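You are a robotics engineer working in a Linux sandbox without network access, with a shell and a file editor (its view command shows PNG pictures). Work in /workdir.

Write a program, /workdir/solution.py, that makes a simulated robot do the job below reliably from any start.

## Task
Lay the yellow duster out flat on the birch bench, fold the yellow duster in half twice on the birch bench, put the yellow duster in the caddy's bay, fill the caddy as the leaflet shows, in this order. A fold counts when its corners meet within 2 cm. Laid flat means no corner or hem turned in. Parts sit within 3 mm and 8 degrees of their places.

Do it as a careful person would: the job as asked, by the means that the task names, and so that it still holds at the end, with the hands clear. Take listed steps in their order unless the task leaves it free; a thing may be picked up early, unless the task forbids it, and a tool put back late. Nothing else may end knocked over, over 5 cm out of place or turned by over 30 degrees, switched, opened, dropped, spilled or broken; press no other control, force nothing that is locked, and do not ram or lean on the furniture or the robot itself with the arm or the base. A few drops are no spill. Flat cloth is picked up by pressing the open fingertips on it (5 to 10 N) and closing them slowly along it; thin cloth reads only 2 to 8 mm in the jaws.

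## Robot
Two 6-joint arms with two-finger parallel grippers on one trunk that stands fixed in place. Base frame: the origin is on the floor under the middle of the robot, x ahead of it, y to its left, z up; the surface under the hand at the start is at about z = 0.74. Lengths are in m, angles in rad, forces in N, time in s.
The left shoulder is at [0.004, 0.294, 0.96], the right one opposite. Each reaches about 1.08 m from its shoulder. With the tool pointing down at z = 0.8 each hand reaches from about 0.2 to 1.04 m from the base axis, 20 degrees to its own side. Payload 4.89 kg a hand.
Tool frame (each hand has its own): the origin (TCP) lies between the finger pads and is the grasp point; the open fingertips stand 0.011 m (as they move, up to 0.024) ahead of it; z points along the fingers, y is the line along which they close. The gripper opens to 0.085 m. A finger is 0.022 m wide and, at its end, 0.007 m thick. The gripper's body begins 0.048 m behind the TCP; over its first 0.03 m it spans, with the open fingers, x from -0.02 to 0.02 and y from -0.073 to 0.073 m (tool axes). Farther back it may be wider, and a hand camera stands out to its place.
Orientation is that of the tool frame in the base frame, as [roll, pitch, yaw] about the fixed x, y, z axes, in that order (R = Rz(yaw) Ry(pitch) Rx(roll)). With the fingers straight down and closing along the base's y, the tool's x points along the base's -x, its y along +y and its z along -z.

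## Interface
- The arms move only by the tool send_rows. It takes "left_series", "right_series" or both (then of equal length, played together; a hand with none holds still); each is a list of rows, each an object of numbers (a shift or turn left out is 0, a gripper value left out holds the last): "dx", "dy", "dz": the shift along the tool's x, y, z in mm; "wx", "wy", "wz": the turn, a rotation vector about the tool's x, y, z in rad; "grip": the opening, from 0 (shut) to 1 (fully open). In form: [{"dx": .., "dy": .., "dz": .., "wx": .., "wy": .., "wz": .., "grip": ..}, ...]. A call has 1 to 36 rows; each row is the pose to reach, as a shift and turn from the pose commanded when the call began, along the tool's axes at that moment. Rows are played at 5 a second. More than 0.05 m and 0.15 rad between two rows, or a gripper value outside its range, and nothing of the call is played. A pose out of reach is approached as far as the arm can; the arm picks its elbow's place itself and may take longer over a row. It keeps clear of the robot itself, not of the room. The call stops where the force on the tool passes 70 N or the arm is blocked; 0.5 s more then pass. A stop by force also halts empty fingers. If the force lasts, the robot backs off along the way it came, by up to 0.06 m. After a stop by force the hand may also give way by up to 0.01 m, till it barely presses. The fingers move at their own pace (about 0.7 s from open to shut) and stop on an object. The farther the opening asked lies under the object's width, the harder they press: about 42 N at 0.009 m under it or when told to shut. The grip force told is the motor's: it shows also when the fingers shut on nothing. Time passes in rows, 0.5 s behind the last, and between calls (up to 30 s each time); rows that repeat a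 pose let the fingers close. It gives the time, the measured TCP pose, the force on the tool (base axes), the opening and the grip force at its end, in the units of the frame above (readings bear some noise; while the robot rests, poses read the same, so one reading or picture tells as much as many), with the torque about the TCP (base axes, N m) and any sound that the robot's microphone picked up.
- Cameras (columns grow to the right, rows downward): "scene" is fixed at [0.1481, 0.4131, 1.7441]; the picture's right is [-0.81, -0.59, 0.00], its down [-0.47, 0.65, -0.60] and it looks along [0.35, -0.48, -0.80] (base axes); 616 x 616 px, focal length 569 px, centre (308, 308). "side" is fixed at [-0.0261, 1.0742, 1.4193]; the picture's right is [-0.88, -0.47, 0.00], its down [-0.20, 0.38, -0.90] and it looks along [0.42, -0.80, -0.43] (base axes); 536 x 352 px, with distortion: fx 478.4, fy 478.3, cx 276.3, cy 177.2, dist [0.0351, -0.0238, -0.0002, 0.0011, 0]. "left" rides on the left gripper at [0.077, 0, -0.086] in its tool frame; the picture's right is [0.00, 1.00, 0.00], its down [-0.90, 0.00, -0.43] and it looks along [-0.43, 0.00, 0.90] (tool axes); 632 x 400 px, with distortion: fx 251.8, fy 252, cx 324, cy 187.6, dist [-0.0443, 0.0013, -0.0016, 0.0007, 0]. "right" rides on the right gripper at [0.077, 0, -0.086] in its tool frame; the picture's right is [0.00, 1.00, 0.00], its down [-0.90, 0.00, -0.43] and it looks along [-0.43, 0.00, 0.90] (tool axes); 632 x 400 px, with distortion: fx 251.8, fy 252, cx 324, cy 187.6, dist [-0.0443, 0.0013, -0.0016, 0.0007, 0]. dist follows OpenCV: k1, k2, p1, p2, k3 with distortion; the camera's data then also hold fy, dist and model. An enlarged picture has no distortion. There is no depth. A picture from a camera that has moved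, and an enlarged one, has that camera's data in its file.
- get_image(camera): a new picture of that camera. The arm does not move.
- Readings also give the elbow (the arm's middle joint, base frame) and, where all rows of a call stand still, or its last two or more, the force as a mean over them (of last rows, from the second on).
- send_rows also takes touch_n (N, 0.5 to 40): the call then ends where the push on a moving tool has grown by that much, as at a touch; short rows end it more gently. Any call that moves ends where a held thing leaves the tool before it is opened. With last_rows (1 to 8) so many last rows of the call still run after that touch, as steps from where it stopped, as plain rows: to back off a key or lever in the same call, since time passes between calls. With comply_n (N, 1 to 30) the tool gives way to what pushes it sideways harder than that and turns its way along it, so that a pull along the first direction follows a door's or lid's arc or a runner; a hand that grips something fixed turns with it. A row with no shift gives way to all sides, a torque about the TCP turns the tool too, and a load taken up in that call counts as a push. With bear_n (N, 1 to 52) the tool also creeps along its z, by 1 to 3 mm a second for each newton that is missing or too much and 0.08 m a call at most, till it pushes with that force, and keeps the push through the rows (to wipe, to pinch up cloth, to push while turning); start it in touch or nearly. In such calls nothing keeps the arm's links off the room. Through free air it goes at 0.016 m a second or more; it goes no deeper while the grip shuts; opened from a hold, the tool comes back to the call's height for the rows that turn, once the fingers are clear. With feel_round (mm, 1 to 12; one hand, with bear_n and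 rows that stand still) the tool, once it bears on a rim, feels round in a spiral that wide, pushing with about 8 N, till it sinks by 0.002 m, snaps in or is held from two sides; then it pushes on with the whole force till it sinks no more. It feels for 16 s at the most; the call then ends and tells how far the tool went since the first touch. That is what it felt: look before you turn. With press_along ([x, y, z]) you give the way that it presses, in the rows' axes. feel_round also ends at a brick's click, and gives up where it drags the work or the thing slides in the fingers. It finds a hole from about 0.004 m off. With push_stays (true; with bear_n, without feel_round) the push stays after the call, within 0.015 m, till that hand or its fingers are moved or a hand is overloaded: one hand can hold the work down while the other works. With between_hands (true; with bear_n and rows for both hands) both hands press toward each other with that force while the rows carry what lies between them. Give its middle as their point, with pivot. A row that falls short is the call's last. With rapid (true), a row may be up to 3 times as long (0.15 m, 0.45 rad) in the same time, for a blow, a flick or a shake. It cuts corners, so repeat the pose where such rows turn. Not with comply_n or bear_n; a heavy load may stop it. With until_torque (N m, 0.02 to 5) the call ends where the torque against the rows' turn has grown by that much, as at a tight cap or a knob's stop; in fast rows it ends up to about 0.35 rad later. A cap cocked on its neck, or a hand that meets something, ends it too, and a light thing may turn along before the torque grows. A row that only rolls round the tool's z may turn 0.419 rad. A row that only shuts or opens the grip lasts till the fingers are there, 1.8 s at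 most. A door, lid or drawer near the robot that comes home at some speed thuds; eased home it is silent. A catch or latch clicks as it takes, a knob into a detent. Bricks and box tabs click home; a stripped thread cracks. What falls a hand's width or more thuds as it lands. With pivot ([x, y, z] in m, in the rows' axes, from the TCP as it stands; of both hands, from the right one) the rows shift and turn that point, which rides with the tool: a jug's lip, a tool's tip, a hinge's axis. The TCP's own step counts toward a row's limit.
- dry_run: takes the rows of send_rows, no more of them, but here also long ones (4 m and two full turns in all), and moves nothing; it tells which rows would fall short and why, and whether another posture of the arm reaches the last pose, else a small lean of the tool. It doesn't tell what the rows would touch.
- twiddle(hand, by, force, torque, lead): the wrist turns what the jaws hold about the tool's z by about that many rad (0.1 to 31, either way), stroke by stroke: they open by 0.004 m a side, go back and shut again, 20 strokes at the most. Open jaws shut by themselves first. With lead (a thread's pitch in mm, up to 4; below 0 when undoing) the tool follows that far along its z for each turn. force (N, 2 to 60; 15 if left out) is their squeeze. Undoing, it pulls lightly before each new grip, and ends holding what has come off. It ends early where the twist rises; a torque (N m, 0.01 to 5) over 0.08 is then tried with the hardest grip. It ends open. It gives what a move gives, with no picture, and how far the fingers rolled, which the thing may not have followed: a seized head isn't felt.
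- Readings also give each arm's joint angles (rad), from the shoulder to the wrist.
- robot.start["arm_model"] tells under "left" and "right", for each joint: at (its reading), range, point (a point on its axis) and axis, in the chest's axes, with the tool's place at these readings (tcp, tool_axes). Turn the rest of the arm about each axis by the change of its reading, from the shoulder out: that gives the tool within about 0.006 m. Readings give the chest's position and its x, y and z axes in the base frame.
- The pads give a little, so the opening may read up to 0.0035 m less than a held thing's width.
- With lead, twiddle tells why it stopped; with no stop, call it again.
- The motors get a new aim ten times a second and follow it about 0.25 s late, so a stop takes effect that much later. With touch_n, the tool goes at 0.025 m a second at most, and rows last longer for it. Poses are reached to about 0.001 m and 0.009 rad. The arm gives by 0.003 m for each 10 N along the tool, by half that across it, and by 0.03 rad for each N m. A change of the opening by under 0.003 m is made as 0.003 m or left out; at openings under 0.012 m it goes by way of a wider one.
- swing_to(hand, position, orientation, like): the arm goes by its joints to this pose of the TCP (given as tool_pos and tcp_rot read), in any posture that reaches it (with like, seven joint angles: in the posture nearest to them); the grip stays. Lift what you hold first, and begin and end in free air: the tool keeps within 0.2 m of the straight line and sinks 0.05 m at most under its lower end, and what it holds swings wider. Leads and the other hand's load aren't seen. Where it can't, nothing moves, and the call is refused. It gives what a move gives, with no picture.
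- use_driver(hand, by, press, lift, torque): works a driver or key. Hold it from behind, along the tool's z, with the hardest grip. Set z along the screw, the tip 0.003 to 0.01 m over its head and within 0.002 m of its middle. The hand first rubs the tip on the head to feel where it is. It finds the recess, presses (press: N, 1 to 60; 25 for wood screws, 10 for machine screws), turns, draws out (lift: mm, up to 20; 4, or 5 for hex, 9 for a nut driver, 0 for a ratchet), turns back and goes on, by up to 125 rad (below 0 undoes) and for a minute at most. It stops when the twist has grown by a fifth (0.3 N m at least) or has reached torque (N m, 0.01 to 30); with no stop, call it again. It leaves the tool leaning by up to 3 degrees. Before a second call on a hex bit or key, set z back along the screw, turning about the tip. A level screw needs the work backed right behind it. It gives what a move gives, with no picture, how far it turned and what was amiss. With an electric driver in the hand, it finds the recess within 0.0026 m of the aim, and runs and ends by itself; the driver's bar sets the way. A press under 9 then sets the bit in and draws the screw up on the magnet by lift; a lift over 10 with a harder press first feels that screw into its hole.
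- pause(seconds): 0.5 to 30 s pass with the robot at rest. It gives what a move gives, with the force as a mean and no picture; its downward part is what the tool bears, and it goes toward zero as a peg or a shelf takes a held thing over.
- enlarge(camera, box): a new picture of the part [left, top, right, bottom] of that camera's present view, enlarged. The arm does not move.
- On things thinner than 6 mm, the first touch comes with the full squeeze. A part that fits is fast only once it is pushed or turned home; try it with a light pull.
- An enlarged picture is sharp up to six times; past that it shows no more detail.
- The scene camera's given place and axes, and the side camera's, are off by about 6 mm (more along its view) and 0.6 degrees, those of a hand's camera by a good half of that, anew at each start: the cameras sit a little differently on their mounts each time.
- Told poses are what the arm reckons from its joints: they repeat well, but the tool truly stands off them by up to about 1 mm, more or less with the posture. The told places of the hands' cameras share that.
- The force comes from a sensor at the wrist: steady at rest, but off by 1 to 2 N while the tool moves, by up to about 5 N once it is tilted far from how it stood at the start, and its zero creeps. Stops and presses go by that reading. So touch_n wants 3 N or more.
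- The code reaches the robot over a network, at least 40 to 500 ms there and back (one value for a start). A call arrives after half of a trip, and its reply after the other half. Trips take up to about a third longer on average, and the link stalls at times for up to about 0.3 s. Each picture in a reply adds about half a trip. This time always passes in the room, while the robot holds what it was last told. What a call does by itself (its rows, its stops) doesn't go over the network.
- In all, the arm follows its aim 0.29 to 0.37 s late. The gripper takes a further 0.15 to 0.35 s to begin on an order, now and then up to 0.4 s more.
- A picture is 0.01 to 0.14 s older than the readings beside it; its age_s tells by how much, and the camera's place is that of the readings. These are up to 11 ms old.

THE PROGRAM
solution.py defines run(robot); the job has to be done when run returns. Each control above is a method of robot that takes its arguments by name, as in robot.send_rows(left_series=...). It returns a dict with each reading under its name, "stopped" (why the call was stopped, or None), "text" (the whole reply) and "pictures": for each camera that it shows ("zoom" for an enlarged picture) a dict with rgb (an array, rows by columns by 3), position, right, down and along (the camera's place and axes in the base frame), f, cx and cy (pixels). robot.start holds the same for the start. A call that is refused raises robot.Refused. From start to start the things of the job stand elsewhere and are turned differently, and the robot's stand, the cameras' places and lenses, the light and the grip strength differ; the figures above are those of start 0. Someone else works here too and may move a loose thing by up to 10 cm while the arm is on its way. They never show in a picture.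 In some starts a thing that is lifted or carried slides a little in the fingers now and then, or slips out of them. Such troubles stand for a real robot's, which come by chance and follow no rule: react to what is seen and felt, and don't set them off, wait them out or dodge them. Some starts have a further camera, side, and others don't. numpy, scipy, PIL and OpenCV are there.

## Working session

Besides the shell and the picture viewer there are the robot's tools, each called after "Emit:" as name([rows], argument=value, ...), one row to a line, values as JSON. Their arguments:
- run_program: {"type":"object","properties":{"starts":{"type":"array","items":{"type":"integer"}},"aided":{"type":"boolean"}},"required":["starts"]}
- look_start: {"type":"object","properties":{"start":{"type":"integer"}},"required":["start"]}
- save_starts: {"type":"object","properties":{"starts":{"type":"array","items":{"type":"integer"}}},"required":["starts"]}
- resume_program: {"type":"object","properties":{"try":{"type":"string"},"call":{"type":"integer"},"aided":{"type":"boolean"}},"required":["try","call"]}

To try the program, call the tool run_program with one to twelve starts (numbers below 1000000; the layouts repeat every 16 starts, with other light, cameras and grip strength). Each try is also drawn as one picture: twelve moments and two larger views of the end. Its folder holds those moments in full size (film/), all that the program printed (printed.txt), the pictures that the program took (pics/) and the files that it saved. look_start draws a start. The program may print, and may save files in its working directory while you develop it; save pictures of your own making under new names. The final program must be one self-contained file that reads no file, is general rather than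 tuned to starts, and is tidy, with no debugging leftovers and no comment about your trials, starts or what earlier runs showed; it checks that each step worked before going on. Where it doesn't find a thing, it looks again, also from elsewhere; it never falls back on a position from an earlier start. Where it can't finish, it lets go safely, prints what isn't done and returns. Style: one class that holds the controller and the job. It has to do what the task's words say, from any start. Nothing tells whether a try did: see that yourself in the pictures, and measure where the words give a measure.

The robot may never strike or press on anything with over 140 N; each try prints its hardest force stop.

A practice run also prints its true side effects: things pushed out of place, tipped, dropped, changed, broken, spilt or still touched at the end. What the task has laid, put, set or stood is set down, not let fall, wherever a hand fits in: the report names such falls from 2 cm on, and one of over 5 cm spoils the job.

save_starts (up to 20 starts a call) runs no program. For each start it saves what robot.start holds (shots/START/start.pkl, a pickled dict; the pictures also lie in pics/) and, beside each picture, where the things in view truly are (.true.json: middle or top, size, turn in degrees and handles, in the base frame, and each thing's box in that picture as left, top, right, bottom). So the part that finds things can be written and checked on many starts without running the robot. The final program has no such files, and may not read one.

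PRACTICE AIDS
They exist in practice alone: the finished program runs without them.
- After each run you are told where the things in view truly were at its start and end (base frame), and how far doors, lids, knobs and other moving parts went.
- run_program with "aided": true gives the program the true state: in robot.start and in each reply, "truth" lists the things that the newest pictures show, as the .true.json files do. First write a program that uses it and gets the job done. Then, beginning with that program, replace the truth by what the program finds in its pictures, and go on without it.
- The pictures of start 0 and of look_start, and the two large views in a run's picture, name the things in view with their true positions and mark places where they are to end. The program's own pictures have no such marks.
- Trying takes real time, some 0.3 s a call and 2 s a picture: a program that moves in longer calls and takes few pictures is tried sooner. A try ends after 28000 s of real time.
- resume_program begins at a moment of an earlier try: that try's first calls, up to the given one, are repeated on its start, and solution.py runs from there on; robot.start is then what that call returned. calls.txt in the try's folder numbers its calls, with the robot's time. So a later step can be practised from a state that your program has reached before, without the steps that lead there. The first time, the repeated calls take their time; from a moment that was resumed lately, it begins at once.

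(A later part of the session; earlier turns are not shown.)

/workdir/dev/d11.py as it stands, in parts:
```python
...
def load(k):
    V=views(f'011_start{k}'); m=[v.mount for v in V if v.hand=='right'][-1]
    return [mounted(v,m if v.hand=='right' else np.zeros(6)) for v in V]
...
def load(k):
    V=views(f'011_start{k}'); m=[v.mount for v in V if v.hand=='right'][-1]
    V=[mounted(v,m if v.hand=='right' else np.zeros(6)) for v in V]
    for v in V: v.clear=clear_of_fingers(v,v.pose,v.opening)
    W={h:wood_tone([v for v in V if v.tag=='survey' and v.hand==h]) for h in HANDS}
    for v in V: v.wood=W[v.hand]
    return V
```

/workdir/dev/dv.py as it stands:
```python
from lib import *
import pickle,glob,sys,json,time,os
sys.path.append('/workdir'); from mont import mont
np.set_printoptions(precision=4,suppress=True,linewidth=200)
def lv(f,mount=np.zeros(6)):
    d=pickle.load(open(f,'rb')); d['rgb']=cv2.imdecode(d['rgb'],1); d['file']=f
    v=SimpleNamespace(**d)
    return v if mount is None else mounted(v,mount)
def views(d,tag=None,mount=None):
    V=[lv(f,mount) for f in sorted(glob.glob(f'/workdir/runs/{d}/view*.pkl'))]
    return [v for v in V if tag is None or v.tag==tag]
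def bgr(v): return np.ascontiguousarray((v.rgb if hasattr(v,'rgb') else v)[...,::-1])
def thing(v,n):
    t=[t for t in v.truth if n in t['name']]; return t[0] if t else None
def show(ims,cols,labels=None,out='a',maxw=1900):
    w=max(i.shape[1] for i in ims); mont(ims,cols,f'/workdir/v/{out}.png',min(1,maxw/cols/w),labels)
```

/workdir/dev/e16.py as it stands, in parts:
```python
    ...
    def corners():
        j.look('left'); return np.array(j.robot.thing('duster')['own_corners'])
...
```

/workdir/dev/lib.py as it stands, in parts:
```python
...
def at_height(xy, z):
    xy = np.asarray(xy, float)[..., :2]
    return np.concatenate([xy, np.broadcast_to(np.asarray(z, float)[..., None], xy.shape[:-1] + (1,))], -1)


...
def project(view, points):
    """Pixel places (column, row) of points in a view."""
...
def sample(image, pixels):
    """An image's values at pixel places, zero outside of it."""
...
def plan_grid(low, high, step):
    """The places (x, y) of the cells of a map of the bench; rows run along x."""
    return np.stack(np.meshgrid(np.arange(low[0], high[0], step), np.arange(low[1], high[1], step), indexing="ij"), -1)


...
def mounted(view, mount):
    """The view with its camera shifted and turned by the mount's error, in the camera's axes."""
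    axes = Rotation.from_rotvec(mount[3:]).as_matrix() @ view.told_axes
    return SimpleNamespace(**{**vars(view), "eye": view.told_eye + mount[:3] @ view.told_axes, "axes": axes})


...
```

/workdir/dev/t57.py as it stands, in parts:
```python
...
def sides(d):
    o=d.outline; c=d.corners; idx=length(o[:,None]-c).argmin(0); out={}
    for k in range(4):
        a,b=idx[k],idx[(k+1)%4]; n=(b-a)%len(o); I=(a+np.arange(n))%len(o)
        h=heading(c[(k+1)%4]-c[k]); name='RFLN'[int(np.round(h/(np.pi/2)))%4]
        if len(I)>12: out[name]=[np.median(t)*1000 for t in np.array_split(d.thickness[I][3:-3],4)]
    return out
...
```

```bash
cd /workdir/dev; for s in 148 161 152 156 157; do echo == $s; grep -h -E " C | seen|plan .* s$|plan [GB]|bay " ../runs/054_start$s/log.txt | grep -v "SHAPE.*stage [01] \|C wide" | sed 's/^\[[0-9 ]*\]//; s/tips \[\(.*\)\] w.*/T\1/; s/\.0//g; s/  */ /g' | cut -c1-130 | grep -v SHAPE | head -42; done
```

```text
== 148
 C it8 (52,-220,2) (49,-490,3) (48,-490,1) (49,-219,1) T 173. -274. 299.
 seen [[185, -217], [47, -217], [49, -490], [183, -491]]
 plan 0.23857715349726713 s
 C it9 (51,21,-2) (47,-251,3) (46,-250,1) (48,20,-8) T171. -35. 302.
 seen [[48, 18], [48, -251], [182, -253], [183, 22]]
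 plan G
 C held (53,24,12) (46,-246,3) (45,-246,1) (52,27,1) T88. 10. 6.
 C laid (51,-245,19) (46,-246,3) (45,-246,1) (48,-243,24) T 88. -232. 12.
 C it10 (55,-251,14) (46,-246,3) (45,-246,1) (51,-246,23) T 170. -134. 193.
 seen [[184, -113], [45, -119], [48, -256], [184, -251]]
 plan 0.1477010401850307 s
 C it11 (53,-102,14) (45,-97,3) (43,-97,1) (50,-96,24) T171. 12. 193.
 seen [[183, 28], [45, 28], [45, -107], [183, -103]]
 plan B
 C held (53,-92,12) (43,-87,3) (42,-86,1) (46,-80,19) T114. 10. 6.
== 161
 C it16 (51,-316,4) (50,-315,1) (53,-593,1) (55,-585,3) T 176. -372. 304.
 seen [[183, -313], [48, -313], [55, -594], [189, -586]]
 plan 0.3417501588695335 s
 C it17 (49,26,-5) (48,22,-12) (46,-250,1) (48,-243,3) T171. -34. 299.
 seen [[47, 27], [48, -251], [182, -248], [182, 13]]
 plan G
 C held (49,33,23) (55,36,13) (43,-237,1) (45,-231,2) T87. 10. 6.
 C laid (51,-254,23) (55,-249,34) (43,-238,1) (44,-232,2) T 88. -231. 12.
 C it18 (50,-260,3) (52,-257,11) (43,-238,1) (44,-232,2) T 171. -138. 193.
 seen [[185, -115], [46, -115], [45, -264], [184, -256]]
 plan 0.15710543724942425 s
 C it19 (52,-107,4) (53,-103,12) (44,-84,1) (45,-79,2) T172. 9. 193.
 seen [[183, 17], [44, 26], [47, -110], [186, -101]]
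 plan B
 C held (57,-94,4) (59,-90,12) (49,-73,1) (49,-67,2) T113. 10. 6.
 bay -0.6152526283056898 [ 0.6682 0172 0.779 -0575 -0345 -0.599 ] 32
 C bay (226,-819,8) (225,-812,17) (246,-809,8) (239,-802,8) T 293. -722. 19.
 C it20 (226,-822,8) (225,-816,17) (245,-811,8) (238,-804,8) T 354. -699. 200.
 seen [[363, -695], [224, -685], [224, -826], [366, -819]]
== 152
 C it9 (49,-467,5) (50,-464,5) (54,-193,1) (51,-197,1) T 176. -249. 302.
 seen [[51, -192], [50, -467], [184, -467], [186, -192]]
 plan 0.21625918664859564 s
 C it10 (49,-251,5) (50,-249,5) (51,22,-8) (49,18,-10) T173. -34. 302.
 seen [[182, 17], [49, 24], [49, -251], [185, -250]]
 plan G
 C held (49,-246,5) (50,-243,5) (49,28,16) (50,27,5) T88. 10. 6.
 C laid (49,-246,6) (48,-243,6) (52,-253,14) (49,-242,25) T 89. -233. 12.
 C it11 (48,-246,4) (48,-243,4) (51,-254,4) (48,-248,9) T 173. -137. 193.
 seen [[184, -116], [46, -119], [50, -257], [186, -257]]
 plan 0.14793975689032932 s
 C it12 (46,-93,4) (46,-90,4) (48,-101,4) (46,-95,9) T175. 8. 193.
 seen [[48, 21], [46, -104], [184, -106], [184, 14]]
 plan B
 C held (48,-77,4) (48,-74,4) (50,-85,4) (48,-79,9) T116. 10. 6.
 bay -0.505064583130947 [ 0.6067 -0.1318 0.779 -1.4494 -0.5956 -0727] 32
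 C bay (180,-703,10) (180,-706,11) (167,-706,11) (170,-704,15) T 269. -759. 19.
 C it23 (54,-469,2) (57,-464,9) (54,-192,1) (50,-193,1) T 176. -248. 307.
 seen [[184, -191], [48, -191], [53, -472], [189, -465]]
 plan 0.21989771548026812 s
 C it24 (45,-249,2) (49,-243,9) (54,24,-12) (50,22,-15) T172. -35. 299.
 seen [[46, 19], [46, -251], [182, -251], [184, 22]]
 plan G
 C held (44,-244,2) (48,-239,9) (56,31,17) (52,33,6) T88. 10. 6.
 C laid (44,-244,2) (45,-238,9) (53,-248,23) (50,-242,33) T 87. -232. 12.
 C it25 (45,-244,2) (45,-239,8) (54,-260,10) (48,-256,14) T 170. -140. 193.
 seen [[183, -121], [43, -118], [46, -262], [183, -260]]
 plan 0.1538944574444698 s
 C it26 (45,-87,3) (46,-81,8) (54,-102,10) (48,-98,14) T173. 8. 193.
 seen [[184, 18], [46, 18], [46, -105], [184, -104]]
 plan B
 C held (53,-74,2) (53,-69,8) (64,-88,9) (57,-85,13) T115. 10. 6.
 bay -0.5050382516416271 [ 0.6067 -0.1315 0.779 -1.4496 -0.5956 -0725] 32
 C bay (183,-711,13) (185,-713,20) (169,-714,19) (174,-710,25) T 269. -759. 19.
== 156
 C it8 (49,-249,5) (51,-250,1) (56,-523,1) (57,-516,10) T 177. -302. 307.
 seen [[185, -242], [51, -245], [53, -519], [187, -518]]
 plan 0.2681124110108464 s
 C it9 (40,-3,3) (38,-4,1) (42,-272,1) (40,-262,10) T163. -53. 304.
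 seen [[174, 8], [40, -1], [40, -268], [176, -272]]
 plan 01708159783715322 s
 C it10 (43,23,-1) (40,16,-5) (41,-257,1) (40,-246,10) T163. -35. 307.
 seen [[41, 20], [39, -253], [174, -255], [175, 24]]
 plan G
 C held (44,22,22) (40,22,8) (39,-250,1) (38,-239,10) T80. 10. 6.
 C laid (49,-258,6) (38,-244,20) (38,-251,1) (35,-240,6) T 79. -236. 12.
 C it11 (43,-252,10) (39,-245,16) (38,-250,1) (35,-240,5) T 162. -135. 193.
 seen [[38, -115], [37, -259], [172, -255], [175, -115]]
 plan 0.15262419761829024 s
 C it12 (58,-116,13) (48,-99,11) (47,-112,1) (45,-101,6) T171. 4. 193.
 seen [[184, 27], [47, 24], [46, -123], [182, -106]]
 plan 015804048294902867 s
 C it13 (62,-110,15) (48,-89,11) (48,-106,1) (45,-95,6) T173. 8. 193.
 seen [[183, 20], [47, 26], [47, -115], [183, -99]]
 plan 007949950890733887 s
== 157
 C it5 (48,-392,4) (51,-398,1) (48,-124,2) (50,-119,3) T 175. -179. 302.
 seen [[184, -123], [49, -123], [49, -396], [187, -398]]
 plan 0.1446541273527648 s
 C it6 (43,-251,4) (45,-257,1) (48,20,-1) (50,24,-2) T171. -37. 307.
 seen [[49, 21], [45, -256], [182, -258], [182, 17]]
 plan G
 C held (43,-249,3) (45,-255,1) (49,22,9) (51,26,13) T87. 10. 6.
 C laid (43,-248,3) (45,-254,1) (47,-250,22) (49,-255,19) T 85. -242. 12.
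 C it7 (43,-248,2) (45,-254,1) (46,-255,4) (49,-262,1) T 170. -140. 193.
 seen [[183, -119], [45, -125], [45, -262], [183, -259]]
 plan 0.15419318461418172 s
 C it26 (49,-397,4) (52,-126,12) (49,-121,3) (51,-394,3) T 173. -179. 302.
 seen [[185, -121], [49, -124], [48, -398], [185, -396]]
 plan 0.14733213831068512 s
 C it27 (19,-284,5) (51,-13,14) (48,-9,2) (21,-282,3) T157. -69. 315.
 seen [[47, -12], [20, -285], [155, -298], [183, -22]]
 plan 03922414370560088 s
 C it28 (19,-284,5) (51,-13,14) (48,-9,2) (21,-282,3) T157. -71. 312.
 seen [[47, -13], [20, -285], [155, -299], [184, -22]]
 plan 03921385554577104 s
 C it29 (19,-283,5) (51,-13,13) (48,-9,2) (21,-282,3) T157. -70. 315.
 seen [[47, -13], [20, -285], [155, -299], [183, -22]]
 plan 03908473363094587 s
 C it30 (19,-283,5) (51,-13,13) (48,-9,2) (21,-282,3) T157. -70. 315.
 seen [[47, -12], [19, -285], [154, -299], [183, -22]]
 plan 039135025357718935 s
 C it31 (19,-283,5) (51,-13,13) (48,-9,2) (21,-282,3) T157. -70. 315.
 seen [[47, -12], [20, -285], [155, -298], [183, -22]]
 plan 03908074133069304 s
 C it32 (14,-256,4) (43,9,10) (42,16,-1) (16,-255,3) T152. -45. 312.
 seen [[42, 13], [15, -258], [150, -272], [177, 4]]
 plan 011838468017588678 s
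 C it33 (14,-256,4) (44,10,11) (42,16,0) (16,-255,3) T151. -45. 312.
 seen [[42, 13], [15, -257], [150, -272], [177, 4]]
```

```bash
cd /workdir/dev; cat > vq.py <<'E'
from dv import *
import re
# vq.py COLS run:tag,tag ...  rectified top view(s) of the folded duster
ims=[];lab=[]; half=float(os.environ.get('H',.115))
for spec in sys.argv[2:]:
    run,tags=spec.split(':'); d=glob.glob('/workdir/runs/054_start'+run)[0] if len(run)==3 else '/workdir/runs/'+run; V=views(d.split('/')[-1])
    for tag in tags.split(','):
        if tag[0]=='p':
            v=[v for v in V if v.tag==tag][0]; ims.append(cv2.resize(bgr(v)[20:330,170:480],(300,300))); lab.append(run[-3:]+' '+tag); continue
        tag='it'+tag; _,steps,t,D=pickle.load(open(d+'/shape_%s.pkl'%tag,'rb')); W=[mounted(v,v.mount) for v in V if v.tag==tag][-4:]
        c=D.corners.mean(0); st=half/150; g=plan_grid(c-half,c+half,st)[:300,:300]; v=W[int(os.environ.get('N',0))]
        im=bgr(sample(v.rgb,project(v,at_height(g,0.748)))).astype(np.float32)[::-1,::-1]
        im=np.uint8(np.clip(im+1.5*(im-cv2.GaussianBlur(im,(0,0),6)),0,255))
        P=lambda p:tuple(np.round((c+half-np.array(p[:2]))/st-1).astype(int)[::-1].tolist())
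        for k,p in enumerate(t['own_corners']): cv2.circle(im,P(p),3,(255,255,255) if p[2]<0.7445 else (255,0,255),1)
        ims.append(im); lab.append('%s %s %.3f %s g%.0f'%(run[-3:],tag[2:],D.share,' '.join('%.0f'%x for x in D.sides.ravel()*1000),D.gap*1000))
show(ims,int(sys.argv[1]),lab,maxw=1980)
E
timeout 300 python3 -u vq.py 6 148:9,pheldit9,plaidit9,10,11,12 161:17,pheldit17,plaidit17,18,19,20 152:24,pheldit24,plaidit24,25,26,27 156:10,plaidit10,11,12,13,14 157:6,plaidit6,7,8,27,33
```

```text
(no output)
```

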